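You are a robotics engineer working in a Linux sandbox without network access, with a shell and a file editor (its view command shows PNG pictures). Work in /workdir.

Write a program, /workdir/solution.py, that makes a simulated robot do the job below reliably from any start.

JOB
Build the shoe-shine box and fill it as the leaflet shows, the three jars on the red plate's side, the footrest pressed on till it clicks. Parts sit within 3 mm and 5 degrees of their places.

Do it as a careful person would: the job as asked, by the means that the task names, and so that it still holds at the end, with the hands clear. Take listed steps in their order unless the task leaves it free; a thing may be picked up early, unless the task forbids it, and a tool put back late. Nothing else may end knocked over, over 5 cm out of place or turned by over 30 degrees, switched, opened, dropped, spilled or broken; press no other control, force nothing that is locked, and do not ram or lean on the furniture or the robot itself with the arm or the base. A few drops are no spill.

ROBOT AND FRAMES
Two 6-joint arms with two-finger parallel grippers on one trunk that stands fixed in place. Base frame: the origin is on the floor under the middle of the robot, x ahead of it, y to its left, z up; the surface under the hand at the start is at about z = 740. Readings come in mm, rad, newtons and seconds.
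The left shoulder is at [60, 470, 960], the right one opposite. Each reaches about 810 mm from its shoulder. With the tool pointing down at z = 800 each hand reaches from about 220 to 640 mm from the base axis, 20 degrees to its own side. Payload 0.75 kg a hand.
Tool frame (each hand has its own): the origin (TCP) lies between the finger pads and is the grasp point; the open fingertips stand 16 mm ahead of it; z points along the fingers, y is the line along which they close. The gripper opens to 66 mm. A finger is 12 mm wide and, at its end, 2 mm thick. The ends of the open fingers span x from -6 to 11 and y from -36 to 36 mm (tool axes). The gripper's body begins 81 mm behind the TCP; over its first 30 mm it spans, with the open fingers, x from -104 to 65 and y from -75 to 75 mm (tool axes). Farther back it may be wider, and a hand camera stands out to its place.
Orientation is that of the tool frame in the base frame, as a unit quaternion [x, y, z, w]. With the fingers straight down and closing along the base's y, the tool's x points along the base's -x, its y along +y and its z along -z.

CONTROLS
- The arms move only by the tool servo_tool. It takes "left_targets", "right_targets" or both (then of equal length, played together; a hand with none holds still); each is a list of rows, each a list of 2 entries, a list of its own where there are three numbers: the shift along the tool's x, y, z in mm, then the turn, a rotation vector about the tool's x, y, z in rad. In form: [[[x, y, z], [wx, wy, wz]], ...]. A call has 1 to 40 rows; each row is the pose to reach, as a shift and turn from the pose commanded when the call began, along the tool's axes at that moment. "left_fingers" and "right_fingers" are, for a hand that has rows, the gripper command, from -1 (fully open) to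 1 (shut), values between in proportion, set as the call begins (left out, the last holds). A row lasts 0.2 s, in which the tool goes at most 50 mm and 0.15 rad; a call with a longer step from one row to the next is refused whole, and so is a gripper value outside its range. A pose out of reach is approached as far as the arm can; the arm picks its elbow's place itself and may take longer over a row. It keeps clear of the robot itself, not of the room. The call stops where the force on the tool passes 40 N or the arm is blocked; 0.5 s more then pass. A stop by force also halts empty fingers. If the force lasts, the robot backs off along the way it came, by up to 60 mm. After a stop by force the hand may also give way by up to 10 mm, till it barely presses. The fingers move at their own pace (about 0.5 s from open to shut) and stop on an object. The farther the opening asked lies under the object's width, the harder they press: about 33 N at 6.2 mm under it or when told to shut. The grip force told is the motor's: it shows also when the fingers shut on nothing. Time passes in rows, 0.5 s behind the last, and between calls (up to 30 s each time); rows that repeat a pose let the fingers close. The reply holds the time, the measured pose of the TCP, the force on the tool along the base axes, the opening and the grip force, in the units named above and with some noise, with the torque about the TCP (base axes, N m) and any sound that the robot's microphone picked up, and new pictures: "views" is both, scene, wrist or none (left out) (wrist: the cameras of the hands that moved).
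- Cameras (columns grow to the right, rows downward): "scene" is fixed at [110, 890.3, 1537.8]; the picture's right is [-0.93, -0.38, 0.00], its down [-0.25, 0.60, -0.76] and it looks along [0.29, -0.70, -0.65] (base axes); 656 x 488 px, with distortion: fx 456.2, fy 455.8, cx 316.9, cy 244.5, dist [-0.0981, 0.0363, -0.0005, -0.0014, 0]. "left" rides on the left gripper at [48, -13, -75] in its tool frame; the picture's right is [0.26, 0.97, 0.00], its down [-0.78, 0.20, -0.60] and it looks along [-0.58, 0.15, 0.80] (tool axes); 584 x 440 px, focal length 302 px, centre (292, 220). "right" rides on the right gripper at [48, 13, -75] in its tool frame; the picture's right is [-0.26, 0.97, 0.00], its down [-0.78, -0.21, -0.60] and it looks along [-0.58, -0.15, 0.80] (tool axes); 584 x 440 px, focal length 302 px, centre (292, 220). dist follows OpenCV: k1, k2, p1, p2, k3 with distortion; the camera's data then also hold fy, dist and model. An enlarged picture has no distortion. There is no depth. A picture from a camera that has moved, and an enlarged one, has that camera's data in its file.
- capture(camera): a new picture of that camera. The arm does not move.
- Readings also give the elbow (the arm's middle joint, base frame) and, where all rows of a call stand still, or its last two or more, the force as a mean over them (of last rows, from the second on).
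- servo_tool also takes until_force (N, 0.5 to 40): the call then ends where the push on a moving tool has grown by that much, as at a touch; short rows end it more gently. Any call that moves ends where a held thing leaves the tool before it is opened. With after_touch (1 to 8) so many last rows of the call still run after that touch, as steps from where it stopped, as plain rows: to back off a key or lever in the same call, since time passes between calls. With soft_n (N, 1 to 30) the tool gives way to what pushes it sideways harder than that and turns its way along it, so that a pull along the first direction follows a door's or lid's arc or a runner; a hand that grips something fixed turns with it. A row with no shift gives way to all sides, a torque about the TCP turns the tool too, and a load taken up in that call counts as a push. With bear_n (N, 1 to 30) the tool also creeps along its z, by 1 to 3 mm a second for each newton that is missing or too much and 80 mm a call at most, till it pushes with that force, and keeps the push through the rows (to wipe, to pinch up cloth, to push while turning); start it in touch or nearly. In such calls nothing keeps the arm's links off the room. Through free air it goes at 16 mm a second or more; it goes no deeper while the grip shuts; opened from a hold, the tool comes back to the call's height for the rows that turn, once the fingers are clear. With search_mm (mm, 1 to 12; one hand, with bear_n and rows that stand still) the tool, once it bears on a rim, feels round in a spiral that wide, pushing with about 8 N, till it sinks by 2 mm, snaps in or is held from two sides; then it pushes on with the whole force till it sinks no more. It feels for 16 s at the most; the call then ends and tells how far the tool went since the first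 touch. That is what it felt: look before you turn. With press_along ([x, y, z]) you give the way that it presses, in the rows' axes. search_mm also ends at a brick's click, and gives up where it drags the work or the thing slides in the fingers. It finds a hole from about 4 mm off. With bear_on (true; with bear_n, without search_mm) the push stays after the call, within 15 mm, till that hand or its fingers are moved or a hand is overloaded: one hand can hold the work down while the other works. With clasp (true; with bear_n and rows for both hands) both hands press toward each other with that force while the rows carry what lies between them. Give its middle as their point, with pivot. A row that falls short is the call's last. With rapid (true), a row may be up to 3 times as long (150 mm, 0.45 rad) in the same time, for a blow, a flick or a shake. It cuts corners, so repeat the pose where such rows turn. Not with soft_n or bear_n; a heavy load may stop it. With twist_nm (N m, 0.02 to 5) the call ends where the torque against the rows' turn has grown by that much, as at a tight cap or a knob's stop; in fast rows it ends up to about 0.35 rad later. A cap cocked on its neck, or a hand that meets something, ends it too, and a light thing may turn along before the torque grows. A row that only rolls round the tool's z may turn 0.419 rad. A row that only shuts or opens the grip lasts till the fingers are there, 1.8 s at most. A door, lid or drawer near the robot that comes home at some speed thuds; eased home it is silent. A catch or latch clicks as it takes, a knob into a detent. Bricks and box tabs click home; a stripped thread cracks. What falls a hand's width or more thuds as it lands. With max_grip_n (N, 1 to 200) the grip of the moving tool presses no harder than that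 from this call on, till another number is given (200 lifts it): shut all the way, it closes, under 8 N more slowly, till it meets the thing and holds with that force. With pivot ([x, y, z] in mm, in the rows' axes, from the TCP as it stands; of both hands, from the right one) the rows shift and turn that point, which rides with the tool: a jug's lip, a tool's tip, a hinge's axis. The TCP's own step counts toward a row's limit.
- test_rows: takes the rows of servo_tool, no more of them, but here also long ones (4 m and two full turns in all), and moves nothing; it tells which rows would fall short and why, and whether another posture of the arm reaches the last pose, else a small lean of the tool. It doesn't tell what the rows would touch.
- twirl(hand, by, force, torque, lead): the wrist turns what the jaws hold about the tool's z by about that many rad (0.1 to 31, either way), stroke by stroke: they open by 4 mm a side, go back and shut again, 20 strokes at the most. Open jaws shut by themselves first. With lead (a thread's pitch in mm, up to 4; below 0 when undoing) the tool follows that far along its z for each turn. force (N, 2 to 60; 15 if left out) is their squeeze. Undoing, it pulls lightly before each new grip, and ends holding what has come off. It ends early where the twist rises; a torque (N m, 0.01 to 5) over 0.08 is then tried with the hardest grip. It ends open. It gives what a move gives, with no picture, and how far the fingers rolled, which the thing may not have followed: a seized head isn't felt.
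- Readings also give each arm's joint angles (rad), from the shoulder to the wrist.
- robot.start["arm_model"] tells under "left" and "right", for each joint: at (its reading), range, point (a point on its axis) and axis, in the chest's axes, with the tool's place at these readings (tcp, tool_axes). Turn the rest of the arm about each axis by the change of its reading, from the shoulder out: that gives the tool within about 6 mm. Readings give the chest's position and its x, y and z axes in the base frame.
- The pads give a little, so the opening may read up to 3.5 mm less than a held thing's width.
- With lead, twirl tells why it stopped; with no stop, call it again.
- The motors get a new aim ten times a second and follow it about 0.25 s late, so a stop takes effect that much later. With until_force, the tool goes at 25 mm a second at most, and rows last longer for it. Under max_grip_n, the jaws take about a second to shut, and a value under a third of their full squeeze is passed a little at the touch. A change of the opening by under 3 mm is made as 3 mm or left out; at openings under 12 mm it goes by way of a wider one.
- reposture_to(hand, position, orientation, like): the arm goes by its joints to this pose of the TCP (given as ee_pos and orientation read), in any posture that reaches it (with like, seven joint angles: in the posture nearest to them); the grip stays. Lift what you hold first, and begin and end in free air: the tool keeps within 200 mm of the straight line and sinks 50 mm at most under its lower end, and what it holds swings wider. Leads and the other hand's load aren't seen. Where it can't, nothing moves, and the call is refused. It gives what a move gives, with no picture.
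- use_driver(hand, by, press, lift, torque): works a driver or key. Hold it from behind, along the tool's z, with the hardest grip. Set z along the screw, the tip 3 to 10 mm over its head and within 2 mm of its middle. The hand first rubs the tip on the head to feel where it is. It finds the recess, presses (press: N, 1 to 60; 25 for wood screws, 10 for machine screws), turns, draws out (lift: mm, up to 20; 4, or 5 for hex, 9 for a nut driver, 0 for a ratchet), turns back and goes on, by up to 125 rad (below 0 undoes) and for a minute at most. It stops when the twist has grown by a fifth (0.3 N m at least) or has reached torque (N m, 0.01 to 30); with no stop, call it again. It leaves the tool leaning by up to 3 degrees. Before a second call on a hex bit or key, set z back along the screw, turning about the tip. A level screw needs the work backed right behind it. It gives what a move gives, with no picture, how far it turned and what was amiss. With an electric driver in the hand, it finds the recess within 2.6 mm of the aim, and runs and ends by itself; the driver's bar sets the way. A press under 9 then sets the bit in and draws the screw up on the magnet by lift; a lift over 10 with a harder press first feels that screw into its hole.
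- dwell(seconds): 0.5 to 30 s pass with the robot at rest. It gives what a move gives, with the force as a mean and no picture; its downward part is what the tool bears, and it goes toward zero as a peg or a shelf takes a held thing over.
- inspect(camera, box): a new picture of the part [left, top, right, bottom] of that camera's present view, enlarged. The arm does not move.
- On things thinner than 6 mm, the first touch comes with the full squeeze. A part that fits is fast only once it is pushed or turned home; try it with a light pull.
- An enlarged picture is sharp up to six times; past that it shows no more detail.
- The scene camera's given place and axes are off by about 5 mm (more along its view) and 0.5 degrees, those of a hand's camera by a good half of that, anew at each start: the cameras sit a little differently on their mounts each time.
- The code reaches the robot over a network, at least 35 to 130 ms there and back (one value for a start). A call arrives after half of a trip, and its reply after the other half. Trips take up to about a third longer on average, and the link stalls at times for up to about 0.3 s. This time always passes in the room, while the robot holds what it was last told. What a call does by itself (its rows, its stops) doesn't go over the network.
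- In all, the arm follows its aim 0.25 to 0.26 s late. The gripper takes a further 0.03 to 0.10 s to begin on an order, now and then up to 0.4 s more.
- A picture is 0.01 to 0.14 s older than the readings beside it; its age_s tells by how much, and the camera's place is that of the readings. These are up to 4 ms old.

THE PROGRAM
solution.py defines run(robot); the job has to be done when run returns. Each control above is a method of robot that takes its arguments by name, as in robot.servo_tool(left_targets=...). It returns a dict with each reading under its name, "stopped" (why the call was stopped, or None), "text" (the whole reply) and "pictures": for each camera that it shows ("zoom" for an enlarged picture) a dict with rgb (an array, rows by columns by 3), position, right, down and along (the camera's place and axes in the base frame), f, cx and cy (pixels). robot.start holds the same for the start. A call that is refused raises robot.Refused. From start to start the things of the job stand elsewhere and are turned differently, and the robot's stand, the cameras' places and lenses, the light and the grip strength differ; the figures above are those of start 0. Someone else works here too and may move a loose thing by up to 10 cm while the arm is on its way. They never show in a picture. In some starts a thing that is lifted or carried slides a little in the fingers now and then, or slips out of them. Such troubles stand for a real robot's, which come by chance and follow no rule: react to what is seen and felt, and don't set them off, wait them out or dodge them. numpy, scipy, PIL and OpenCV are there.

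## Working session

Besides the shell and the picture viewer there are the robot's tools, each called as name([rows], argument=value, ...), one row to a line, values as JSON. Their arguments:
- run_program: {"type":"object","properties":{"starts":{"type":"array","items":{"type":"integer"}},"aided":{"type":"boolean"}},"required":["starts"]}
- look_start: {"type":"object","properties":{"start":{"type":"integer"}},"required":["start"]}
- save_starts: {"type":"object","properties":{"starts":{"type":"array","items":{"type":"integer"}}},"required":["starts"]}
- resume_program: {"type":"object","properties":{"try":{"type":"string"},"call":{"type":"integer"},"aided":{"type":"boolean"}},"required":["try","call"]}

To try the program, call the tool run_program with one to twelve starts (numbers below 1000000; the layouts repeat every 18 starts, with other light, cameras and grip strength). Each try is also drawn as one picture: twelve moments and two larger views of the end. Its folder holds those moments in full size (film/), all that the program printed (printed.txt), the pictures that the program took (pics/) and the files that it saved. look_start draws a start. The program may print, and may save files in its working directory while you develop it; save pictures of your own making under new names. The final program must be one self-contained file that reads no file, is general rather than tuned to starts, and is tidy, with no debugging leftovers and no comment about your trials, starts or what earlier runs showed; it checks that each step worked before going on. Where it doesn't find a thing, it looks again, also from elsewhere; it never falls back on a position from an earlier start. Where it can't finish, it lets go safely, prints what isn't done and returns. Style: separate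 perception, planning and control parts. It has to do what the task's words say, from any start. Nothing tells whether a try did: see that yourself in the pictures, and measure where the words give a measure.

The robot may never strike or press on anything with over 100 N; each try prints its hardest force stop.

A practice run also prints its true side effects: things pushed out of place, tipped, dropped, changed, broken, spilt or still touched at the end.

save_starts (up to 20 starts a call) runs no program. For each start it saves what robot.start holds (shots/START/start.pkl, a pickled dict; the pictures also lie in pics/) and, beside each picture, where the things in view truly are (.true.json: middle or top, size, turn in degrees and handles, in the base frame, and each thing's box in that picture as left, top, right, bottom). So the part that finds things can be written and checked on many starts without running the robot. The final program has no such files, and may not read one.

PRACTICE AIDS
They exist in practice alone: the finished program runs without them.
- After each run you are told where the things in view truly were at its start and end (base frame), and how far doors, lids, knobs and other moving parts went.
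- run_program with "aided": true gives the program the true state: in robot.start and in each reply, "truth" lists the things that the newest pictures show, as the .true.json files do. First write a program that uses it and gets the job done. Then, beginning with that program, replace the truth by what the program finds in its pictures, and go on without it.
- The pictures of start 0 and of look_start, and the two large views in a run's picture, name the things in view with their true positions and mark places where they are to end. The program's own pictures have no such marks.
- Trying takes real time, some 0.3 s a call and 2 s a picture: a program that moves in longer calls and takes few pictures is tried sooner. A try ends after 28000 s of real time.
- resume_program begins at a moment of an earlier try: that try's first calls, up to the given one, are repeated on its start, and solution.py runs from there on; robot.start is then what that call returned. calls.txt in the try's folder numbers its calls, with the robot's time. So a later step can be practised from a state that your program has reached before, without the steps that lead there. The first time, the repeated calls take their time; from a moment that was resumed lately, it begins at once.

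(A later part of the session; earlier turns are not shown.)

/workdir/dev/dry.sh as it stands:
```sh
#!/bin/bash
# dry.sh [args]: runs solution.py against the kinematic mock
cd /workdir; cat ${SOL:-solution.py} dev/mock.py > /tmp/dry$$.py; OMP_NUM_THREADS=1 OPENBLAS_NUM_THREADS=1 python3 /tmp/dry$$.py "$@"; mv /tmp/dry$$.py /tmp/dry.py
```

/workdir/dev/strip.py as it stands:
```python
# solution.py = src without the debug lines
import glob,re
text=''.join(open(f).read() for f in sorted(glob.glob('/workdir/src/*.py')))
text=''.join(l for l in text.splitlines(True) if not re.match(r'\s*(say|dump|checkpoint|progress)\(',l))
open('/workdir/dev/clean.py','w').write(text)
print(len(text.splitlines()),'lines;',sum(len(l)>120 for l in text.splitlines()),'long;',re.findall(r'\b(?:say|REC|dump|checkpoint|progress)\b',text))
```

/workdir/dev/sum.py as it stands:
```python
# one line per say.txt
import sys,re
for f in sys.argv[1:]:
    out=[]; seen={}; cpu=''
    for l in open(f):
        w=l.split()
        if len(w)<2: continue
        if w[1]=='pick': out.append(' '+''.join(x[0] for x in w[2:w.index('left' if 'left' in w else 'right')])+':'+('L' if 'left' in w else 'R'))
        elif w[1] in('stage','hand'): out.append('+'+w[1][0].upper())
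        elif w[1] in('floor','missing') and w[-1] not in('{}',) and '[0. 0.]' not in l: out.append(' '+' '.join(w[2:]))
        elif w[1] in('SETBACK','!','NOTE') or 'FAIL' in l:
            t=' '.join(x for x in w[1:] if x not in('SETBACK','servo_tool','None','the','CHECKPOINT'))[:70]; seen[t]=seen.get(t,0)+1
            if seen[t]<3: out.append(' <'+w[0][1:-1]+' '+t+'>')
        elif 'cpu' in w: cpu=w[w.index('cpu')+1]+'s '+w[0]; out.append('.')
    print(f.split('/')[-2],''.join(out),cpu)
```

```bash
cd /workdir && cat src/j_*.py src/l_*.py
```

```text
# ======================================================================================
# Control: the arms
# ======================================================================================

class Setback(Exception):
    """A step did not work; it may work when it is tried again."""


class Lost(Setback):
    """A thing is not where it was taken to be."""

    def __init__(self, body):
        super().__init__(f"the {body.kind.name} is not where it was")
        self.body = body


class Arm:
    """One arm, steered by its joints so that their sag and friction can be allowed for.

    With its elbow at less than STRETCHED rad, it takes longer to come to rest.
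    """

    STEP, TURN, STRETCHED = 45.0, 0.14, 0.65
    STIFFNESS = vec(43, 265, 227, 10, 37, 10.4) * 1e3

    def __init__(self, rig, side):
        self.rig, self.side = rig, side
        self.tool = Linkage(side)
        self.camera = Camera(CAMERA_MOUNT[side], self.tool)
        self.fingers = {sign: Body(FINGER[sign], parent=self.tool) for sign in (-1, 1)}
        self.links = {1: Body(UPPER_LINK), 2: Body(LOWER_LINK)}
        self.bodies = [*self.fingers.values(), Body(PALM, parent=self.tool), *self.links.values()]
        rig.belief.add(self.tool, Linkage.SPREAD)
        rig.belief.add(self.camera, spread(2.3, 2.3, 2.3, 0.18, 0.18, 0.18))
        self.aim, self.command, self.reply, self.heading = None, None, None, np.ones(6)
        self.trim = {1: np.zeros(6), -1: np.zeros(6)}
        self.gap, self.force, self.held, self.shut = FULL_GAP, np.zeros(3), None, False

    @property
    def q(self):
        return self.tool.q

    @property
    def grasp(self):
        """How the hand holds its thing now."""
        return Grasp(inverse(self.held.T), self.gap)

    def off(self, T):
        """How far the tool is from the place of a pose."""
        return norm((self.tool.T - T)[:3, 3])

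    def note(self, reply):
        side = self.side
        q = np.delete(reply[side + "_joint angles"], 2)
        T = pose(Rotation.from_quat(reply[side + "_orientation"]).as_matrix(), reply[side + "_ee_pos"])
        weight = 1 / vec(0.12, 0.12, 0.12, 1e-3, 1e-3, 1e-3)
        J = adjoint(inverse(T)) @ joint_motions(side, q) * weight[:, None]
        miss = untwist(inverse(tool_pose(side, q)) @ T) * weight
        self.tool.note(q + np.linalg.solve(J.T @ J + np.eye(6) / 4e-4 ** 2, J.T @ miss), self.rig.belief)
        self.gap, self.force = reply[side + "_finger_gap"], vec(*reply[side + "_ft_force"])
        for sign, finger in self.fingers.items():
            finger.T = shift(y=sign * self.gap / 2)
        frames = joint_frames(side, self.q + self.tool.offsets(self.q))
        for k, link in self.links.items():
            link.T = frames[k]

    def lag(self, q, heading):
        """How far each joint's aim has to lead it while it moves that way."""
        load = weight_torques(q)[1]
        middle = vec(0, -3.8 - 3 * load, -6.5, 0, -0.9, 0)
        half = vec(2.5, 10.8 + 1.3 * load, 6.5, 2.6, 3.4, 2.0)
        return 1e-3 * (middle + heading * half) + ((1 + heading) * self.trim[1] + (1 - heading) * self.trim[-1]) / 2

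    def take_over(self):
        """Sets the robot's aim anew, after it has dropped the last one."""
        self.aim = self.q + self.lag(self.q, 0 * self.heading)
        T = tool_pose(self.side, self.aim)
        self.command = pose(T[:3, :3], T[:3, 3].round(1))
        try:
            self.rig.call("reposture_to", hand=self.side, position=self.command[:3, 3].tolist(),
                          orientation=Rotation.from_matrix(T[:3, :3]).as_quat().tolist(),
                          like=np.insert(self.aim, 2, 0).tolist())
        except self.rig.robot.Refused:
            self.aim = self.q.copy()
            self.command = tool_pose(self.side, self.q)

    def send(self, aims, hold=1, **options):
        """Plays joint aims as rows; tells whether the arm went through all of them."""
        rows, last = [], self.aim
        for aim in aims:
            way = tool_pose(self.side, np.linspace(last, aim, 9))
            steps = np.array([untwist(T) for T in inverse(way[:-1]) @ way[1:]])
            count = int(8 * max(norm(steps[:, :3], 1).max() / self.STEP, norm(steps[:, 3:], 1).max() / self.TURN)) + 1
            rows += list(np.linspace(last, aim, count + 1)[1:])
            last = aim
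        rows += [last] * (hold + 2 * (last[2] < self.STRETCHED))
        for first in range(0, len(rows), 40):
            batch = np.array(rows[first:first + 40])
            steps = np.array([untwist(T) for T in inverse(self.command) @ tool_pose(self.side, batch)])
            steps = np.c_[steps[:, :3].round(1), steps[:, 3:].round(4)]
            options[self.side + "_targets"] = steps.reshape(-1, 2, 3).tolist()
            self.reply = self.rig.call("servo_tool", **options)
            self.aim, self.command = batch[-1], self.command @ twist(steps[-1])
            cut_short = self.reply["stopped"] or any("out of reach" in key for key in self.reply)
            if cut_short:
                self.take_over()
            for arm in self.rig.arms:
                if arm.held is not None and arm.gap < 2:
                    raise Lost(arm.held)
            if cut_short:
                return False
        return True

    def follow(self, path, free=True, hold=1, **options):
        """Moves through postures. After a `free` move, one that touched nothing, it learns the lags."""
        if self.aim is None:
            self.take_over()
        start, aims = self.q, []
        turning, aim = start.copy(), start + self.lag(start, self.heading)
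        aim = self.aim.clip(aim - 0.02, aim + 0.02)
        for q in path:
            moves = (q - turning) * self.heading
            reverses = moves < -3e-4
            self.heading = np.where(reverses, -self.heading, self.heading)
            if reverses.any():
                aims.append(np.where(reverses, turning + 0.7 * self.lag(turning, self.heading)
                                     + 0.3 * self.lag(turning, 0 * self.heading), aim))
            active = np.abs(moves) > 3e-4
            turning = np.where(active, q, turning)
            aim = np.where(active, q + self.lag(q, self.heading), aim)
            aims.append(aim)
        if not self.send(aims, hold, **options):
            return False
        if free:
            miss = (self.aim - self.q - self.lag(self.q, self.heading)).clip(-0.008, 0.008)
            gain = np.where(np.abs(self.q - start) > 1.5e-3, 0.3, 0.0)
            for way, trim in self.trim.items():
                trim += miss * gain * np.where(self.heading == way, 1.0, 0.2)
        return True

    def glide(self, *poses, step=8.0, **options):
        """Moves the tool in straight lines through some poses, as far as the joints allow."""
        path, last = [], self.tool.T
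        for T in poses:
            way = untwist(inverse(last) @ T)
            count = int(max(norm(way[:3]), 100 * norm(way[3:])) / step) + 1
            path += [last @ twist(way * share) for share in np.arange(1, count + 1) / count]
            last = T
        path = self.tool.readings_for(np.array(path))
        within = np.logical_and.accumulate(joint_room(path) > min(joint_room(self.q), 0) - 0.025)
        return self.follow(path[within], **options) and within.all()

    def reach(self, T, within, tries=3, **options):
        """Glides gently to a pose, and again while it is farther off than that; tells whether it stayed unhindered."""
        return all(self.off(T) < within or self.glide(T, step=3, **options) for _ in range(tries))

    def push(self, point, force):
        """Bears with a force on what the hand touches at a point; tells whether the robot went along."""
        J = joint_motions(self.side, self.q + self.tool.offsets(self.q))
        torques = J.T @ np.r_[force, np.cross(point, force)]
        aim = self.q + self.lag(self.q, np.tanh(torques / self.STIFFNESS / 0.005)) + torques / self.STIFFNESS
        return self.send(np.linspace(self.aim, aim, 4)[1:], hold=2)

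    def strive(self, T):
        """Moves the aim on by most of what the tool lacks of a pose, so that its push builds up."""
        self.send([self.aim + 0.7 * (self.tool.readings_for(T) - self.q)])

    def relax(self):
        """Takes the aim back to where the arm is, so that it presses on nothing."""
        self.send([self.q + self.lag(self.q, 0 * self.heading)])

    def ease(self):
        """Takes a downward push back so far that the hand just stays down."""
        self.push(self.tool.T[:3, 3], -1.5 * UP)

    def grip(self, gap):
        """Sets the opening; at 0 the fingers shut with their full force."""
        if self.aim is None:
            self.take_over()
        if gap == 0 or self.shut or abs(gap - self.gap) > 1:
            self.shut = gap == 0
            self.send([self.aim], hold=2, **{self.side + "_fingers": round(1 - 2 * min(gap / FULL_GAP, 1), 3)})


class Rig:
    """The robot: its two arms and their cameras."""

    def __init__(self, robot):
        self.robot, self.belief, self.clicked = robot, Belief(), False
        self.arms = [Arm(self, side) for side in SIDES]
        self.note(robot.start)

    def note(self, reply):
        self.clicked |= any(word in str(reply.get("heard")) for word in ("snap", "click"))
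        if "left_ee_pos" in reply:
            for arm in self.arms:
                arm.note(reply)

    def call(self, control, **arguments):
        reply = getattr(self.robot, control)(**arguments)
        self.note(reply)
        return reply

    def other(self, arm):
        return self.arms[arm is self.arms[0]]

    def picture(self, arm, box=None):
        """A picture from a hand's camera, or an enlarged one of the part `box` of its view."""
        if box is None:
            data = self.call("capture", camera=arm.side)["pictures"][arm.side]
        else:
            data = self.call("inspect", camera=arm.side, box=box)["pictures"]["zoom"]
        return Picture(data, arm.camera, [*arm.fingers.values(), *self.other(arm).bodies])


# ======================================================================================
# Control: fitting a part
# ======================================================================================

class Fitting:
    """Lowers a held part into its mates by light pecks, each from a hover that is well aimed.

    A board goes in one end ahead, and is kept away from the back of the groove that it is to enter.
    """

    HOVER = 2.5

    def __init__(self, mover, box, arm, goal):
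        self.mover, self.box, self.arm, self.goal, self.body = mover, box, arm, goal, arm.held
        self.board, self.mates = goal.kind in BOARDS, [mate.body for mate in box.mates(goal)]
        self.dip, self.inside = (4.2, 2.2) if self.board else (0.0, 4.5)
        self.spare = self.board * (2.0 if goal.mate is POST else 1.3)
        self.seated = self.inside if goal.kind is FOOTREST else goal.rise - 1.6
        self.lead = int(inverse(self.body.T)[0, 3] < 0)
        self.lean, self.aside, self.watch, self.entered = np.zeros((2, 3)), np.zeros((2, 3)), None, None

    def depths(self):
        """How far each end of the part is down in its mate."""
        return self.goal.rise - self.box.misfit(self.goal, self.body)[:, 2]

    def hold(self):
        """How the part sits in the hand. Once a board is in its grooves, only moves along them count."""
        if self.entered is None:
            return self.body.T
        return self.entered @ twist(untwist(inverse(self.entered) @ self.body.T) * (1, 0, 1, 0, 1, 0))

    def tool_at(self, depth):
        """The tool's pose that holds the part's middle so far down in its mates."""
        ends = self.lean * ramp(depth, 30, 10) + self.aside
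        part = upright(*ends.mean(0)[:2], self.goal.rise - depth, (ends[1, 1] - ends[0, 1]) / (2 * self.goal.span))
        dip = (2 * self.lead - 1) * self.dip * ramp(depth, 20, 9)
        return self.box.place(self.goal) @ part @ pose(rot_y(dip / self.goal.span)) @ inverse(self.hold())

    def off(self, depth):
        """How far the part's ends are from where they are to be at that depth."""
        back, ends = inverse(self.box.place(self.goal)), apply(self.body.T, self.goal.ends)
        return apply(back @ self.arm.tool.T, ends) - apply(back @ self.tool_at(depth), ends)

    def doubt_mates(self, kept):
        for mate in self.mates:
            self.box.scene.settle(mate, kept)

    def approach(self):
        """Brings the part just over its place, and measures how it and its mates stand."""
        goal, scene = self.goal, self.box.scene
        self.doubt_mates(0.9)
        self.watch = self.mover.bring(self.arm, goal.T, goal.rise, goal.rise + 24, self.mates or [scene.floor] * 2,
                                      apply(goal.T, goal.mouths))
        for height in (11, 6):
            self.arm.glide(self.tool_at(-self.dip - height), step=3)
        if not (self.watch.look() and self.watch.look_anew()):
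            raise Setback(f"the {self.body.kind.name} cannot be made out in the hand")

    def hover(self, depth, ends, free):
        """Holds the part at a depth, with some of its ends well aimed."""
        for k in range(7 if free else 4):
            unhindered = self.arm.glide(self.tool_at(depth), step=3, free=free)
            x, y, z = np.abs(self.off(depth)[ends]).max(0)
            miss = max(x - self.spare / 3, y, z / 4) / (2.5 if self.goal.kind is RAIL else 1)
            if miss < 0.35 + (0.05 if free else 0.1) * k or not unhindered:
                break
        say('   hover', k, self.off(depth).ravel().round(1), 'aside', self.aside[:, :2].ravel().round(1), 'lean', self.lean[:, :2].ravel().round(1))
        if miss > 5:
            raise Setback(f"the {self.body.kind.name} cannot be brought over its place")

    def press(self, depth):
        """Lowers the part to a depth, or pushes lightly if it doesn't get there."""
        for beyond in (0.0, 1.5, 3.0):
            self.arm.glide(self.tool_at(depth + beyond), step=3, free=False)
            if self.off(depth)[:, 2].mean() < 1.0:
                break

    def peck(self, caught, stuck):
        """One try to get further down; the more often the part has caught, the more it dodges."""
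        depths = self.depths()
        out = depths < self.inside
        dodge = np.clip(0.3 * (caught - 1), 0, 1.5) * vec(np.cos(2.4 * caught) * (not self.board), np.sin(2.4 * caught), 0)
        self.aside = np.outer(out if out.any() else (stuck, stuck), dodge)
        if out.all():
            self.lean = self.box.lean(self.goal)
            self.aside[:, 0] -= (2 * self.lead - 1) * self.spare
            self.hover(-self.HOVER - self.dip, [self.lead] if self.board else [0, 1], True)
            self.press(self.inside + 2 - self.dip)
        elif out.any():
            self.lead = int(out[0])
            self.aside[:, 0] += (2 * self.lead - 1) * self.spare * 0.7
            self.hover(self.dip - self.HOVER, out, False)
            self.press(self.inside + 2 + self.dip)
        else:
            if stuck:
                self.hover(depths.mean() - self.HOVER, [0, 1], False)
            self.press(min(depths.mean() + (4 if stuck else 12), self.goal.rise + 1.5))

    def lower(self):
        """Works the part down to its seat, or a board that sticks so far that it will drop there."""
        caught = 0
        for _ in range(24):
            before, hold = self.depths(), self.hold()
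            self.peck(caught, caught > 0)
            say('   at', self.box.misfit(self.goal, self.body).ravel().round(1))
            seen = self.watch.look()
            depths, astray = self.depths(), np.abs((self.box.misfit(self.goal, self.body) - self.lean)[:, 1]).max()
            say(self.goal.kind.name, self.box.misfit(self.goal, self.body).ravel().round(1), self.arm.force, 'hand', (untwist(self.body.T)/spread(1,1,1,1,1,1)).round(1))
            entered = (depths >= self.inside).sum() > (before >= self.inside).sum()
            deeper = before.min() >= self.inside and depths.min() > before.min() + 2
            caught = 0 if entered or deeper else caught + 1
            if not seen or caught > 6 or astray > 6:
                break
            if depths.min() > self.seated - 7 * (self.board and caught > 0):
                return
            self.entered = hold if self.board and depths.min() > 6 else None
            if caught % 3 == 2:
                self.mover.require_room(self.arm, self.goal.T, 0)
                self.doubt_mates(0.7)
                self.watch.look_anew()
        self.doubt_mates(0.0)
        raise Setback(f"the {self.body.kind.name} does not go in")
```

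```bash
cd /workdir && cat src/k_*.py
```

```text
# ======================================================================================
# Control: going and looking
# ======================================================================================

SURVEY = {
    "left": ((400, 100, 1020, -25, -10), (400, 130, 950, -40, 15), (300, 100, 1020, -25, -10), (400, 100, 960, 0, -25),
             (500, 220, 1020, -75, -10), (350, 340, 1020, -25, -25), (400, 520, 1020, -25, -25),
             (400, 520, 960, 0, -25), (550, 400, 960, 75, -25), (400, 340, 1020, 0, -25), (330, 200, 980, 5, 30)),
    "right": ((350, -80, 1020, 0, -10), (400, -60, 950, 40, 15), (300, -80, 1020, 25, -10), (500, -130, 980, 75, 5),
              (350, -260, 1020, 25, -10), (300, -260, 1020, -10, -10), (450, -320, 1020, 0, -25),
              (550, -320, 1020, 75, -10), (600, -440, 960, 75, -10), (570, -500, 960, 40, -5),
              (350, -440, 960, 25, -25)),
}


def survey_postures(side):
    return np.array([joints_for(side, pose(tool_turn(heading * RAD, lean * RAD), place))
                     for *place, heading, lean in SURVEY[side]])


class Scout:
    """Moves the arms about the scene and keeps the scene up to date with their cameras."""

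    def __init__(self, robot):
        self.rig = Rig(robot)
        self.belief, self.arms = self.rig.belief, self.rig.arms
        self.scene = Scene(self.belief)
        self.planner = Planner(self.rig, self.scene)

    def try_go(self, arm, posture):
        for margin in (14.0, 7.0):
            path = self.planner.route(arm, posture, margin)
            if path is not None:
                return arm.follow(path)
        return False

    def go(self, arm, T, alone=True):
        """Takes the tool to a pose, moving the other arm out of the way if need be."""
        other, posture = self.rig.other(arm), arm.tool.readings_for(T)
        ways = np.linspace(arm.q, posture, 12)
        if alone and other.held is None and Space(other.bodies, ()).arm(arm, ways).min() < 20:
            self.park(other)
        if not (self.try_go(arm, posture) or self.try_go(arm, posture)):
            raise Setback(f"the {arm.side} arm finds no way")

    def park(self, arm):
        posture = joints_for(arm.side, pose(FINGERS_DOWN, (330, -HANDED[arm.side] * 450, 1030)))
        if norm(arm.q - posture) > 0.1:
            self.try_go(arm, posture)

    def look(self, arm, bodies, focus=None):
        """Takes a picture, enlarged round the points `focus` if given, and fits the bodies to it.

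        Gives the picture and those of the bodies that it showed.
        """
        picture = self.rig.picture(arm, None if focus is None else View(arm.camera, []).frame(focus))
        seen = [body for body in bodies if self.scene.see(body, picture, body.slack())]
        if self.scene.floor.misses > 2:
            raise Lost(self.scene.floor)
        return picture, seen

    def shoot(self, arm, postures):
        """Pictures, one after another, from those of some postures that the arm gets to."""
        if len(postures):
            self.park(self.rig.other(arm))
        for posture in postures:
            if self.try_go(arm, posture):
                arm.grip(FULL_GAP)
                yield self.rig.picture(arm)

    def fit_floor(self, arm, shots, anew):
        """Takes in the floor as it shows in some shots; gives the share of its edges that fit."""
        floor, fitting, expected = self.scene.floor, 0, 0
        for n, (q, picture) in enumerate(shots):
            arm.tool.note(q, self.belief)
            if anew and n == 0:
                self.scene.locate_floor([picture])
            match = self.scene.see(floor, picture, least=0.5)
            fitting += match.support * match.count if match else 0
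            expected += match.count if match else len(Edges(picture, floor, self.scene.things, floor))
        return fitting / (expected + 40)

    def calibrate(self, arm, shots, floor_known):
        """Learns an arm's errors from the floor in its shots, each a posture and a picture.

        One false match would mislead all later ones, so it begins with different shots till they agree.
        """
        now, before, best = arm.q, self.belief.save(), (0.25, self.belief.save())
        for anew, first in itertools.product((False, True)[not floor_known:], range(min(len(shots), 4))):
            self.belief.restore(before)
            agreement = self.fit_floor(arm, shots[first:] + shots[:first], anew)
            say('calibrate', arm.side, anew, first, '%.2f' % agreement)
            if agreement > best[0] + 0.1 * (anew and floor_known):
                best = agreement, self.belief.save()
            if agreement > 0.6:
                break
        self.belief.restore(best[1])
        for q, picture in shots:
            arm.tool.note(q, self.belief)
            self.scene.see(self.scene.floor, picture, least=0.55)
            picture.keep(self.belief)
        arm.tool.note(now, self.belief)

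    def survey_shots(self, arm):
        return [(arm.q, picture) for picture in self.shoot(arm, survey_postures(arm.side))]

    def survey(self):
        """Finds the arms' errors and all the things on the table."""
        pictures = []
        for arm in self.arms:
            shots = self.survey_shots(arm)
            arm.camera.grey = table_tint([picture for _, picture in shots])
            for _, picture in shots:
                picture.relight(arm.camera.grey)
            for (_, picture), finger in itertools.product(shots[:2], arm.fingers.values()):
                self.scene.see(finger, picture, least=0.45)
            self.calibrate(arm, shots, floor_known=bool(pictures))
            pictures += [picture for _, picture in shots]
        self.scene.find_kit(pictures)
        self.scene.floor.misses = 0
        for picture in pictures:
            self.belief.remove(picture.camera)
        return pictures

    def collect(self, postures):
        """Pictures to keep, from the postures `postures(arm)` of each free arm."""
        return [picture.keep(self.belief) for arm in self.arms if arm.held is None
                for picture in self.shoot(arm, postures(arm))]

    def search(self, place, hints, thorough=False):
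        """Checks the things round a place and looks for the missing ones: there, then all over the table."""
        scene, pictures = self.scene, self.collect(lambda arm: self.planner.overviews(arm, place))
        scene.review(pictures)
        dump((self, pictures), 'search%d.pkl' % REC.n)
        if not thorough:
            scene.find_strays(pictures, (place[:2] - 170, place[:2] + 170), 0.4, hints)
        if thorough or scene.missing(NEEDED):
            more = self.collect(lambda arm: survey_postures(arm.side) + self.planner.rng.normal(size=6) * 0.05)
            scene.review(more)
            pictures += more
            dump((self, pictures), 'search%d.pkl' % REC.n)
            scene.find_strays(pictures, TABLE_AREA, 0.28, hints)
        say('searched', {k.name: n for k, n in scene.missing(NEEDED).items()}, [(b.kind.name, untwist(b.world())) for b in scene.things[-1:]])
        for picture in pictures:
            self.belief.remove(picture.camera)

    def find_plate(self):
        """Looks at the floor's near side, and turns its frame so that the red plate is at -y."""
        floor = self.scene.floor
        if floor.world()[0, 1] < 0:
            self.belief.turn(floor, pose(rot_z(np.pi)))
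        side = np.array([(x, -98, z) for x in np.linspace(-35, 35, 15) for z in (-5, -8, -11)])
        for arm, back in itertools.product(self.arms, (60, 30)):
            spot = apply(floor.world(), (0, -98, 0)) + (-back, -40 * HANDED[arm.side], 150)
            try:
                self.go(arm, pose(tool_turn(20 * RAD * HANDED[arm.side], 15 * RAD), spot))
            except Setback:
                continue
            if not self.look(arm, [floor])[1]:
                continue
            points = apply(floor.world(), side)
            picture, _ = self.look(arm, [], points)
            points = points[picture.shows(points, self.scene.things, floor)]
            if len(points) > 10:
                tints = picture.tint(picture.sample(picture.project(points[None])[0]))
                red, tan = (colour_share(colour, tints).mean() for colour in ("red", "tan"))
                if abs(red - tan) > 0.3:
                    self.belief.turn(floor, pose(rot_z(np.pi * (tan > red))))
                    return
        raise Lost(floor)


class Watch:
    """The free hand's camera, kept on a thing that the other hand brings to its `mates`."""

    def __init__(self, scout, holder, mates, points, last):
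        self.scout, self.holder, self.body, self.points = scout, holder, holder.held, points
        lookout = Lookout(scout.planner, holder, mates, points, last)
        self.arm, self.subjects, self.postures = lookout.arm, lookout.subjects, iter(lookout)
        self.arm.grip(FULL_GAP)

    def _shows_it(self):
        focus = np.r_[self.points, apply(self.body.world(), self.body.shape.spots)]
        return self.body in self.scout.look(self.arm, self.subjects, focus)[1]

    def look_anew(self, times=1):
        """Looks from further viewpoints, until so many have shown the thing."""
        for posture in itertools.islice(self.postures, times + 3):
            times -= self.scout.try_go(self.arm, posture) and self._shows_it()
            if not times:
                return True
        return self.body in self.scout.look(self.holder, self.subjects)[1]

    def look(self):
        """Looks again after a move that may have knocked the thing; tells whether it was seen."""
        if self.holder.held is self.body:
            self.scout.belief.loosen(self.body, swivel(self.body))
        elif not self.body.kind.round:
            self.scout.belief.loosen(self.body, wobble(self.body, 1.0))
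        return self._shows_it() or self.look_anew()


# ======================================================================================
# Control: taking, carrying and leaving things
# ======================================================================================

class Mover(Scout):
    def reaches(self, arm, T):
        posture = arm.tool.readings_for(T)
        return joint_room(posture) > 0 and Space(self.planner.standing()).arm(arm, posture[None])[0] > 8

    def sight_on(self, arm, body, grasp):
        """Brings the hand before a thing, looking at it on the way."""
        for back in (2.2 * BACK_OFF, BACK_OFF):
            stop = body.world() @ grasp.T @ shift(z=-back)
            if back > BACK_OFF and not self.reaches(arm, stop):
                continue
            self.go(arm, stop)
            picture, seen = self.look(arm, [body])
            if not seen and (back == BACK_OFF or in_sight(body, picture, self.scene.things)[1] > 0.3):
                raise Lost(body)
            if seen and norm((inverse(stop) @ body.world() @ grasp.T)[:2, 3]) > 12:
                raise Setback(f"the {body.kind.name} has moved")
            if seen and not self.scene.check_turn(body, picture):
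                raise Setback(f"the {body.kind.name} is turned otherwise")

    def close_in(self, arm, body, grasp):
        """Brings the open fingers round a thing: aims them just before it, then goes in straight."""
        backs = np.linspace(BACK_OFF, 0, 16)
        way, wide = body.world() @ grasp.T @ shift(z=-backs), min(FULL_GAP, grasp.opening + 10)
        roomy = Space([b for b in self.scene.things if b is not body]).hand(way[::3], wide).min() > 7
        before = backs[max(0, np.argmin(Space([body], ()).hand(way, 0) > 5) - 1)]
        arm.grip(wide if roomy else grasp.opening)
        self.sight_on(arm, body, grasp)
        unhindered = arm.reach(body.world() @ grasp.T @ shift(z=-before), 1.5)
        unhindered = unhindered and arm.glide(body.world() @ grasp.T, step=4)
        if unhindered:
            self.look(arm, [body])
        goal = body.world() @ grasp.T
        if not (unhindered and arm.reach(goal, 1.5, 2) and arm.reach(goal, 3.0) and arm.off(goal) < 6):
            self.withdraw(arm, arm.gap)
            raise Setback(f"the hand does not get round the {body.kind.name}")

    def take(self, arm, body, grasp):
        """Takes hold of a thing, which may be in the other hand."""
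        self.close_in(arm, body, grasp)
        opening = arm.gap
        arm.grip(0)
        if not max(2, 0.75 * grasp.width - 3) < arm.gap < grasp.width + 3.5:
            self.withdraw(arm, opening)
            raise Lost(body)
        self.belief.attach(body, arm.tool)
        self.belief.loosen(body, leeway(0.7, 1.5, 0.7, 1.5, 1.5, 2.5, at=grasp.T))
        arm.held = body
        if body.kind.round:
            self.belief.turn(body, pose(rot_z(np.arctan2(-body.T[1, 0], body.T[1, 1]))))

    def check_hold(self, arm):
        """Looks how the thing sits in the hand, where it may have slid down or swung round."""
        body, tool = arm.held, arm.tool.T
        picture, _ = self.look(arm, [self.scene.floor])
        down, pad = -unit(tool[2, :3] * (1, 0, 1)), shift(2.5, 0, 11)
        starts = [tool @ pad @ pose(rot_y(angle * RAD), slide * down) @ inverse(pad) @ body.T
                  for slide, angle in itertools.product((0, 11, 22), (0, -15, 15, -35, 35)) if slide or angle]
        if not self.scene.see(body, picture, body.slack(), starts):
            self.belief.loosen(body, swivel(body, 2))
        elif not self.scene.check_turn(body, picture):
            raise Setback(f"the {body.kind.name} is turned otherwise")

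    def pick(self, arm, body, grasp):
        self.park(self.rig.other(arm))
        self.take(arm, body, grasp)
        arm.glide(shift(z=40) @ arm.tool.T, free=False)
        self.check_hold(arm)

    def withdraw(self, arm, opening):
        arm.grip(opening)
        arm.glide(arm.tool.T @ shift(z=-BACK_OFF), free=False)

    def let_go(self, arm, support, pressing=True):
        """Leaves the held thing on its support (None: the table) and draws the hand back."""
        if pressing:
            arm.ease()
        body, arm.held = arm.held, None
        self.belief.attach(body, support)
        if body.kind.round and support is not None:
            self.scene.stand(body)
        else:
            body.put(righted(body) if body.kind.round and tilt_of(body.world()) < 0.3 else body.world())
            self.belief.loosen(body, leeway(0.7, 0.7, 0.5, 1, 1, 1))
        self.withdraw(arm, arm.gap + 14)

    def lift_clear(self, arm):
        """Raises a low hand straight up, as far as there is room above it."""
        apart = [b for b in self.planner.standing() if Space([b], ()).arm(arm, arm.q[None])[0] > 3]
        poses = shift(z=np.arange(5, 60, 5)) @ arm.tool.T
        free = np.logical_and.accumulate(Space(apart, ()).arm(arm, arm.tool.readings_for(poses)) > 2)
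        if arm.tool.T[2, 3] < TABLE_Z + 230 and free.any():
            arm.glide(poses[free][-1], free=False)

    def require_room(self, arm, place, rise):
        """Makes sure that the hand, as it holds its thing now, can leave it at a pose in the floor's frame."""
        places = self.scene.floor.world() @ place[None]
        if stop_costs(arm, places, [arm.grasp], rise, Space(self.planner.standing()), AT_LAST).min() == np.inf:
            raise Setback(f"the {arm.held.kind.name} has slid in the fingers")

    def bring(self, arm, place, rise, height, mates, points):
        """Carries the held thing to some height over a pose in the floor's frame; gives a watch on it."""
        body, floor = arm.held, self.scene.floor
        self.go(arm, self.tool_over(arm, place, height))
        self.check_hold(arm)
        self.require_room(arm, place, rise)
        watch = Watch(self, arm, mates, apply(floor.world(), points), self.tool_over(arm, place, 0))
        if not watch.look_anew():
            raise Setback(f"the {body.kind.name} cannot be made out in the hand")
        return watch

    def touch_down(self, arm, T, depths):
        """Lowers the tool to ever greater depths under a pose, until it stays behind."""
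        for depth in depths:
            if not arm.glide(shift(z=-depth) @ T, step=3, free=False) or arm.tool.T[2, 3] > T[2, 3] - depth + 2:
                break

    def tool_over(self, arm, place, height):
        """The tool's pose that holds its thing so high over a pose in the floor's frame."""
        return shift(z=height) @ self.scene.floor.world() @ place @ inverse(arm.held.T)

    def lower_over(self, arm, place, rise):
        """Brings the held thing down to just over a pose in the floor's frame; gives a watch on it."""
        watch = self.bring(arm, place, rise, rise + 12, [self.scene.floor], apply(place, [arm.held.shape.middle]))
        watch.look_anew()
        arm.glide(self.tool_over(arm, place, rise + 6), self.tool_over(arm, place, 7), step=5, free=False)
        watch.look()
        if (arm.tool.T - self.tool_over(arm, place, 0))[2, 3] > 16:
            raise Setback(f"the {arm.held.kind.name} does not go down")
        return watch

    def set_down(self, arm, place, rise):
        """Leaves the held thing at about a pose, given in the base frame."""
        place = inverse(self.scene.floor.world()) @ place
        self.lower_over(arm, place, rise)
        arm.glide(self.tool_over(arm, place, 4), step=3, free=False)
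        self.touch_down(arm, self.tool_over(arm, place, 0), (2, 5, 8, 11))
        self.let_go(arm, None)

    def stand_in(self, arm, place, rise):
        """Aims a round thing at its place from a hair above it, or above what holds it up, and lets it go.

        Gives a watch on it.
        """
        watch, height, heights = self.lower_over(arm, place, rise), 1.5, []
        for k in range(12):
            arm.glide(self.tool_over(arm, place, height), step=3)
            off = apply(inverse(self.scene.floor.world()), arm.held.world()[:3, 3]) - place[:3, 3]
            if norm(off[:2]) < 0.55 + 0.06 * k and off[2] < height + 1.3:
                break
            heights.append(off[2])
            if k > 1 and min(heights[-3:]) > height + 1.3:
                height = min(heights[-3:]) + 1.2
        say('stand', k, off, 'tilt %.1f' % (tilt_of(arm.held.world()) / RAD))
        self.let_go(arm, self.scene.floor, pressing=False)
        return watch

    def put_away(self, arm):
        """Sets the held thing down at a free spot or, failing that, on whatever lies below it."""
        try:
            stage = Transfer(self.planner, arm.held, None).best_stage(arm)[1]
            if stage is None:
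                raise Setback(f"there is no place for the {arm.held.kind.name}")
            self.set_down(arm, stage, STAGE_RISE)
        except Lost:
            raise
        except Setback:
            lowest = apply(arm.held.world(), np.vstack(arm.held.shape.corners))[:, 2].min()
            self.touch_down(arm, arm.tool.T, np.arange(6, lowest - TABLE_Z + 25, 6))
            self.let_go(arm, None)

    def hand_over(self, giver, grasp, meeting):
        body = giver.held
        self.go(giver, meeting)
        self.check_hold(giver)
        self.take(self.rig.other(giver), body, grasp)
        giver.held = None
        self.withdraw(giver, giver.gap + 14)
        self.check_hold(self.rig.other(giver))

    def move_aside(self, body, places):
        """Takes a thing and sets it down at one of some places, the first ones being better."""
        cost, arm, grasp, place = side_move(self.planner, body, places)
        if cost == np.inf:
            raise Setback(f"the {body.kind.name} cannot be moved aside")
        self.pick(arm, body, grasp)
        self.set_down(arm, place, 20)

    def shove(self, body, arm, first, last):
        """Moves a thing along with the shut fingertips, which go from one pose to another."""
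        before = body.world()
        arm.grip(FULL_GAP / 2)
        self.go(arm, shift(z=40) @ first)
        self.look(arm, [body])
        offset = (last - first)[:3, 3]
        first = pose(p=apply(body.world() @ inverse(before), first[:3, 3]) - first[:3, 3]) @ first
        on_top = Space([body], ()).hand(first[None], 0)[0] < 1.5
        arm.grip(0)
        arm.reach(shift(z=8) @ first, 1.5)
        if on_top:
            self.touch_down(arm, first, (0, 3, 6, 9))
            first = pose(first[:3, :3], arm.tool.T[:3, 3] - 4 * UP)
        arm.glide(first, pose(p=offset) @ first, step=4, free=False)
        say('shove', on_top, offset, (arm.tool.T - first)[:3, 3], arm.force)
        arm.glide(pose(p=40 * UP - 4 * unit(offset) * (not on_top)) @ arm.tool.T, free=False)
        arm.grip(FULL_GAP)
        body.put(pose(p=offset) @ body.world())

    def click_home(self, body, spot):
        """Bears on a spot of a thing with the shut fingertips, ever harder, until a click is heard."""
        floor = self.scene.floor
        arm, T = self.planner.presser(apply(body.world(), spot))
        T = inverse(floor.world()) @ T
        arm.grip(FULL_GAP)
        self.go(arm, shift(z=45) @ floor.world() @ T)
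        if body not in self.look(arm, [floor, body])[1]:
            raise Lost(body)
        arm.grip(0)
        T = pose(floor.world()[:3, :3] @ T[:3, :3], apply(body.world(), spot)) @ pose(p=-FINGER_TIP)
        arm.reach(shift(z=6) @ T, 1.0)
        self.touch_down(arm, T, (0, 3, 6))
        for force in (8, 13, 18, 23, 28, 32, 36):
            if self.rig.clicked or norm((arm.tool.T - T)[:2, 3]) > 10 or not arm.push(apply(T, FINGER_TIP), -force * UP):
                break
            say('push', force, arm.force, (arm.tool.T - T)[:3, 3], arm.side, arm.q)
        arm.glide(shift(z=45) @ T, free=False)
        arm.grip(FULL_GAP)
        if not self.rig.clicked:
            raise Setback(f"the {body.kind.name} does not click")

    def hook_in(self, arm):
        """Puts the shut fingertips into a near hole of the floor; gives the tool's pose there."""
        floor, hook = self.scene.floor, self.planner.hook(arm)
        arm.grip(FULL_GAP / 2)
        self.go(arm, shift(z=40) @ floor.world() @ hook, alone=False)
        if not self.look(arm, [floor])[1]:
            raise Lost(floor)
        arm.grip(0)
        for _ in range(5):
            arm.reach(shift(z=11) @ floor.world() @ hook, 1.5)
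            arm.glide(floor.world() @ hook, step=3, free=False)
            if (arm.tool.T - floor.world() @ hook)[2, 3] < 3:
                return floor.world() @ hook
        raise Setback("the fingertips do not go into the floor's hole")

    def drag_floor(self, offset):
        """Draws the bare floor along with the shut fingertips in its two near holes."""
        floor, length, way = self.scene.floor, norm(offset), unit(offset)
        hooks = {arm: self.hook_in(arm) for arm in self.arms}
        for _ in range(int(length / 3) + 10):
            gone = min((arm.tool.T - hooks[arm])[:2, 3] @ way for arm in self.arms)
            if gone > length + 1:
                break
            for arm in self.arms:
                arm.strive(shift(*way * min(gone + 6, length + 5)) @ hooks[arm])
        say('drag', [(arm.tool.T - hooks[arm])[:3, 3] for arm in self.arms], [a.force for a in self.arms])
        for arm in self.arms:
            arm.relax()
        self.belief.loosen(floor, leeway(3, 3, 0.1, 0.05, 0.05, 1.5))
        drawn = np.mean([(arm.tool.T - hooks[arm])[:2, 3] for arm in self.arms], axis=0) - 2 * way
        floor.put(shift(*drawn) @ floor.T)
        for arm in self.arms:
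            arm.glide(shift(z=70) @ arm.tool.T, free=False)
            arm.grip(FULL_GAP)
        if not all([self.look(arm, [floor])[1] for arm in self.arms]):
            raise Lost(floor)
```

```bash
cd /workdir && cat src/m_*.py; cat dev/dryall.sh; cat dev/rep.sh
```

```text
# ======================================================================================
# The job
# ======================================================================================

class Builder(Mover):
    """Builds and fills the box, step by step."""

    def __init__(self, robot):
        super().__init__(robot)
        self.box, self.transfer, self.patience = Box(self.scene), None, 30

    def clear_way(self, goals):
        """Moves aside what keeps the hands from a thing that is wanted for some goals, or else that thing."""
        blocker = hindrance(self.planner, self.box, goals)
        if blocker is not None:
            say('NOTE aside', blocker.kind.name)
            self.box.release(blocker)
            return self.move_aside(blocker, self.planner.free_places(blocker))
        body, stroke = stray_shove(self.planner, self.box, goals) if self.planner.daring else (None, None)
        if body is None:
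            raise Setback(f"there is no way to take the {goals[0].kind.name}")
        say('NOTE shove', body.kind.name)
        self.shove(body, *stroke)
        raise Lost(body)

    def begin(self):
        """Picks a thing up for the best transfer that leaves a way for the step's rest, or clears the way to one."""
        goals, self.transfer = self.box.open_goals(), None
        options = starts(self.planner, self.box, goals)
        first = next(options, None)
        if first is None:
            if not self.box.make_do(goals):
                self.clear_way(goals)
            return
        sound = (start for start in itertools.chain([first], options) if leaves_a_way(self.planner, self.box, goals, start[2]))
        arm, grasp, self.transfer = next(sound, first)
        say('pick', self.transfer.body.kind.name, arm.side, untwist(grasp.T))
        self.pick(arm, self.transfer.body, grasp)

    def place(self, arm, goal, turn):
        """Puts the held thing in at its goal, lets go and checks that it sits there."""
        body, back = arm.held, pose(rot_z(-yaw_of(turn)))
        self.belief.turn(body, back)
        if goal.kind.round:
            watch = self.stand_in(arm, goal.T @ turn @ back, goal.rise)
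        else:
            self.rig.clicked &= goal.kind is not FOOTREST
            fitting = Fitting(self, self.box, arm, goal)
            fitting.approach()
            fitting.lower()
            watch = fitting.watch
            self.let_go(arm, self.scene.floor)
        seen = watch.look() and (self.box.sits(goal, body) or watch.look_anew())
        say('left', seen, '%.1f mm %.1f deg' % self.box.error(goal, body))
        if not (seen and self.box.sits(goal, body)):
            self.box.release(body)
            goal.limit += 0.3 * (seen and goal.limit < TOLERANCE - 0.6)
            raise Setback(f"the {body.kind.name} does not sit right") if seen else Lost(body)
        self.box.fill(goal, body)

    def advance(self):
        """Makes one move toward filling the next goal or, when all are filled, presses the footrest on."""
        arm = next((arm for arm in self.arms if arm.held is not None), None)
        if arm is None and self.box.open_goals():
            return self.begin()
        if arm is None:
            return self.click_home(self.box.goals[-1].body, (5 * self.planner.whim * self.planner.rng.uniform(-1, 1), 0, 22))
        body, goal = arm.held, self.transfer.goal
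        transfer = Transfer(self.planner, body, goal)
        move, detail = transfer.next_move(arm) if goal in self.box.open_goals() else (None, None)
        say(move)
        if move == "place":
            self.place(arm, goal, detail)
        elif move == "stage":
            self.set_down(arm, detail, STAGE_RISE)
        elif move == "hand over":
            self.hand_over(arm, *detail)
        else:
            self.put_away(arm)
            raise Lost(body)

    def make_room(self):
        """Draws the floor nearer if some of the box would be out of reach."""
        offset, in_the_way = floor_move(self.planner, self.box.goals)
        say('floor move', offset, len(in_the_way))
        for body in in_the_way:
            self.move_aside(body, places_before(self.planner, body, offset))
        if offset.any():
            self.drag_floor(offset)

    def take_stock(self, place, thorough=False):
        self.search(place, self.box.open_places, thorough)
        self.box.take_stock()

    def recover(self, setback, count):
        """Gets clear after the `count`th setback in a row, and looks again where there is doubt."""
        lost, floor = getattr(setback, "body", None), self.scene.floor
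        place, afresh = (lost or floor).world()[:3, 3], count % 3 == 0
        if lost is not floor and lost in self.scene.things:
            self.scene.forget(lost)
        for arm in self.arms:
            if arm.held is lost:
                arm.held = None
            if arm.shut:
                self.lift_clear(arm)
        for arm in self.arms:
            if arm.held is not None and (afresh or self.transfer is None) and lost is not floor:
                self.put_away(arm)
        if lost is not None or afresh or self.scene.missing(NEEDED):
            self.take_stock(place, thorough=count > 2 and count % 2 == 0)

    def persist(self, action, done=None):
        """Repeats an action, getting over its setbacks, until it went through and `done()` holds."""
        setback, count = None, 0
        for _ in range(24):
            try:
                self.planner.whim, self.planner.daring = min(count, 3), min(0.7 * count, 2.5)
                if setback is not None:
                    self.recover(setback, count)
                setback = None
                if done is None or not done():
                    action()
                if done is None or done():
                    return
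            except Setback as trouble:
                say('SETBACK', trouble)
                setback, count, self.patience = trouble, count + 1, self.patience - 1
                if count > 9 or self.patience < 0:
                    raise
        raise Setback("the work does not get on")

    def prepare(self):
        """Finds all the things and the red plate, and brings the floor into reach."""
        self.survey()
        say('missing', {k.name: n for k, n in self.scene.missing(KIT).items()})
        if self.scene.missing(NEEDED):
            self.take_stock(self.scene.floor.world()[:3, 3], thorough=True)
        self.persist(self.find_plate)
        checkpoint(self, 'surveyed')
        self.persist(self.make_room)

    def look_over(self):
        self.persist(lambda: self.take_stock(self.scene.floor.world()[:3, 3]))
        say('final', [(g.kind.name[:5], '%.1f/%.1f' % self.box.error(g, g.body)) for g in self.box.goals if g.body])

    def build(self):
        """Fills the goals in their order and presses the footrest on, with a look at the whole before it and after."""
        checks, footrest = 0, self.box.goals[-1]
        while goals := self.box.open_goals():
            self.persist(self.advance, lambda: any(goal.body for goal in goals))
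            progress(self)
            if not self.box.open_goals():
                self.persist(self.advance, lambda: self.rig.clicked and footrest.body)
            if all(goal.body for goal in self.box.goals[:-1]) and checks < 6:
                checks += 1
                self.look_over()

    def finish(self):
        """Leaves what the hands still hold, draws them clear and tells what is not done."""
        for arm in self.arms:
            with contextlib.suppress(Setback):
                if arm.held is not None:
                    self.put_away(arm)
            arm.held = None
            self.park(arm)
        undone = [goal.kind.name for goal in self.box.goals if goal.body is None]
        undone += ["the footrest's click"] * (not self.rig.clicked)
        print("Not done: " + ", ".join(undone) + "." if undone else "The box is built and filled.")


def run(robot):
    builder = Builder(robot)
    try:
        builder.prepare()
        builder.build()
    except (Setback, robot.Refused) as setback:
        print(f"Stopped: {setback}.")
    builder.finish()
#!/bin/bash
cd /workdir; echo "$@" | tr ' ' '\n' | xargs -P2 -I{} sh -c 'dev/dry.sh {} > /tmp/out_{} 2>&1'; for l in "$@"; do python3 dev/sum.py /tmp/mock_$l/say.txt; done
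#!/bin/bash
# rep.sh RUN: short report for each start of a run
cd /workdir
for d in runs/$1_start*; do python3 dev/sum.py $d/say.txt | cut -c1-1300; grep final $d/say.txt | tail -1 | python3 -c "
import sys,re
s=sys.stdin.read(); v=re.findall(r\"\('([^']*)', '([\d.]+)/([\d.]+)'\)\",s)
print('   final n',len(v),'worst',max(v,key=lambda x:float(x[1])) if v else None, max(v,key=lambda x:float(x[2])) if v else None)"; done
```

```bash
cd /workdir && python3 dev/strip.py && awk 'length>120 {print FILENAME": "FNR": "length}' dev/clean.py; grep -h "floor move" runs/03*/say.txt | sort | uniq -c | sort -k1nr | head -30; cat dev/ed.py; cat dev/x5.py dev/x6.py dev/x8.py; cat dev/dry.sh
```

```text
3270 lines; 12 long; []
dev/clean.py: 1643: 124
dev/clean.py: 1675: 126
dev/clean.py: 1780: 121
dev/clean.py: 1833: 130
dev/clean.py: 1846: 122
dev/clean.py: 1990: 123
dev/clean.py: 2066: 127
dev/clean.py: 2110: 126
dev/clean.py: 2939: 121
dev/clean.py: 3063: 123
dev/clean.py: 3136: 127
dev/clean.py: 3166: 125
     23 [51] floor move [0. 0.] 0
      4 [51] floor move [-21.65  12.5 ] 1
      2 [51] floor move [-34.64  20.  ] 0
      2 [51] floor move [-34.64  20.  ] 1
      1 [108] floor move [0. 0.] 0
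      1 [119] floor move [-21.65  12.5 ] 0
      1 [51] floor move [-12.5   21.65] 0
      1 [73] floor move [0. 0.] 0
      1 [95] floor move [-21.65  12.5 ] 0
      1 [98] floor move [-21.65  12.5 ] 0
import glob
def _f(f): return '/workdir/'+f if '/' in f else glob.glob('/workdir/src/'+f+'*')[0]
def sub(f,a,b,cnt=1):
    f=_f(f); s=open(f).read(); assert a in s,(f,a); open(f,'w').write(s.replace(a,b,cnt))
def cut(f,a,b,new):
    f=_f(f); s=open(f).read(); i=s.index(a); j=s.index(b,i) if b else len(s); open(f,'w').write(s[:i]+new+s[j:])

def resume(robot,ck):
    Recorder(robot,int(ck[-8:-4])); M=undump('/workdir/runs/'+ck)
    for a in M.arms: a.__dict__.setdefault('shut',a.held is not None)
    M.__dict__.setdefault('patience',30); M.rig.__dict__.setdefault('clicked',False); M.planner.__dict__.setdefault('whim',0.); M.planner.__dict__.setdefault('daring',0.)
    if not hasattr(M.scene,'rack'): M.scene.rack=[Body(RACK,b.T) for b in M.scene.things if b.kind in BOARDS and b.parent is None]
    for b in M.scene.things:
        if np.size(b.turn_evidence)!=len(b.kind.turns): b.turn_evidence=0.
    old=M.box; M.box=Box(M.scene); M.transfer=None if not any(a.held for a in M.arms) else M.transfer
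    for g,o in zip(M.box.goals,old.goals):
        g.body=o.body
        if g.body: g.body.seat,g.body.play=g.T,g.play
        if M.transfer and M.transfer.goal is o: M.transfer.goal=g
    return M
def guarded(M,*steps):
    try:
        try:
            for s in steps: s()
        except Setback as e: print('Stopped:',e); checkpoint(M,'FAIL '+repr(e))
        M.finish()
    except Enough: print('enough')
    except Exception as e:
        checkpoint(M,'CRASH '+repr(e)); print(''.join(traceback.format_exc().splitlines(True)[-9:]))

def run(robot):
    if isinstance(robot,globals().get('Mock',int)):
        M=resume(robot,'scenes/%s_ck0000.pkl'%sys.argv[1]); guarded(M,M.find_plate,lambda:M.persist(M.make_room),M.build)
    else:
        M=Builder(Recorder(robot)); guarded(M,M.prepare,M.build)

def run(robot):
    global LAST
    ck,LAST=open('/workdir/dev/ck.txt').read().split()[:2]; LAST=int(LAST)
    M=resume(robot,ck); guarded(M,M.build)
#!/bin/bash
# dry.sh [args]: runs solution.py against the kinematic mock
cd /workdir; cat ${SOL:-solution.py} dev/mock.py > /tmp/dry$$.py; OMP_NUM_THREADS=1 OPENBLAS_NUM_THREADS=1 python3 /tmp/dry$$.py "$@"; mv /tmp/dry$$.py /tmp/dry.py
```

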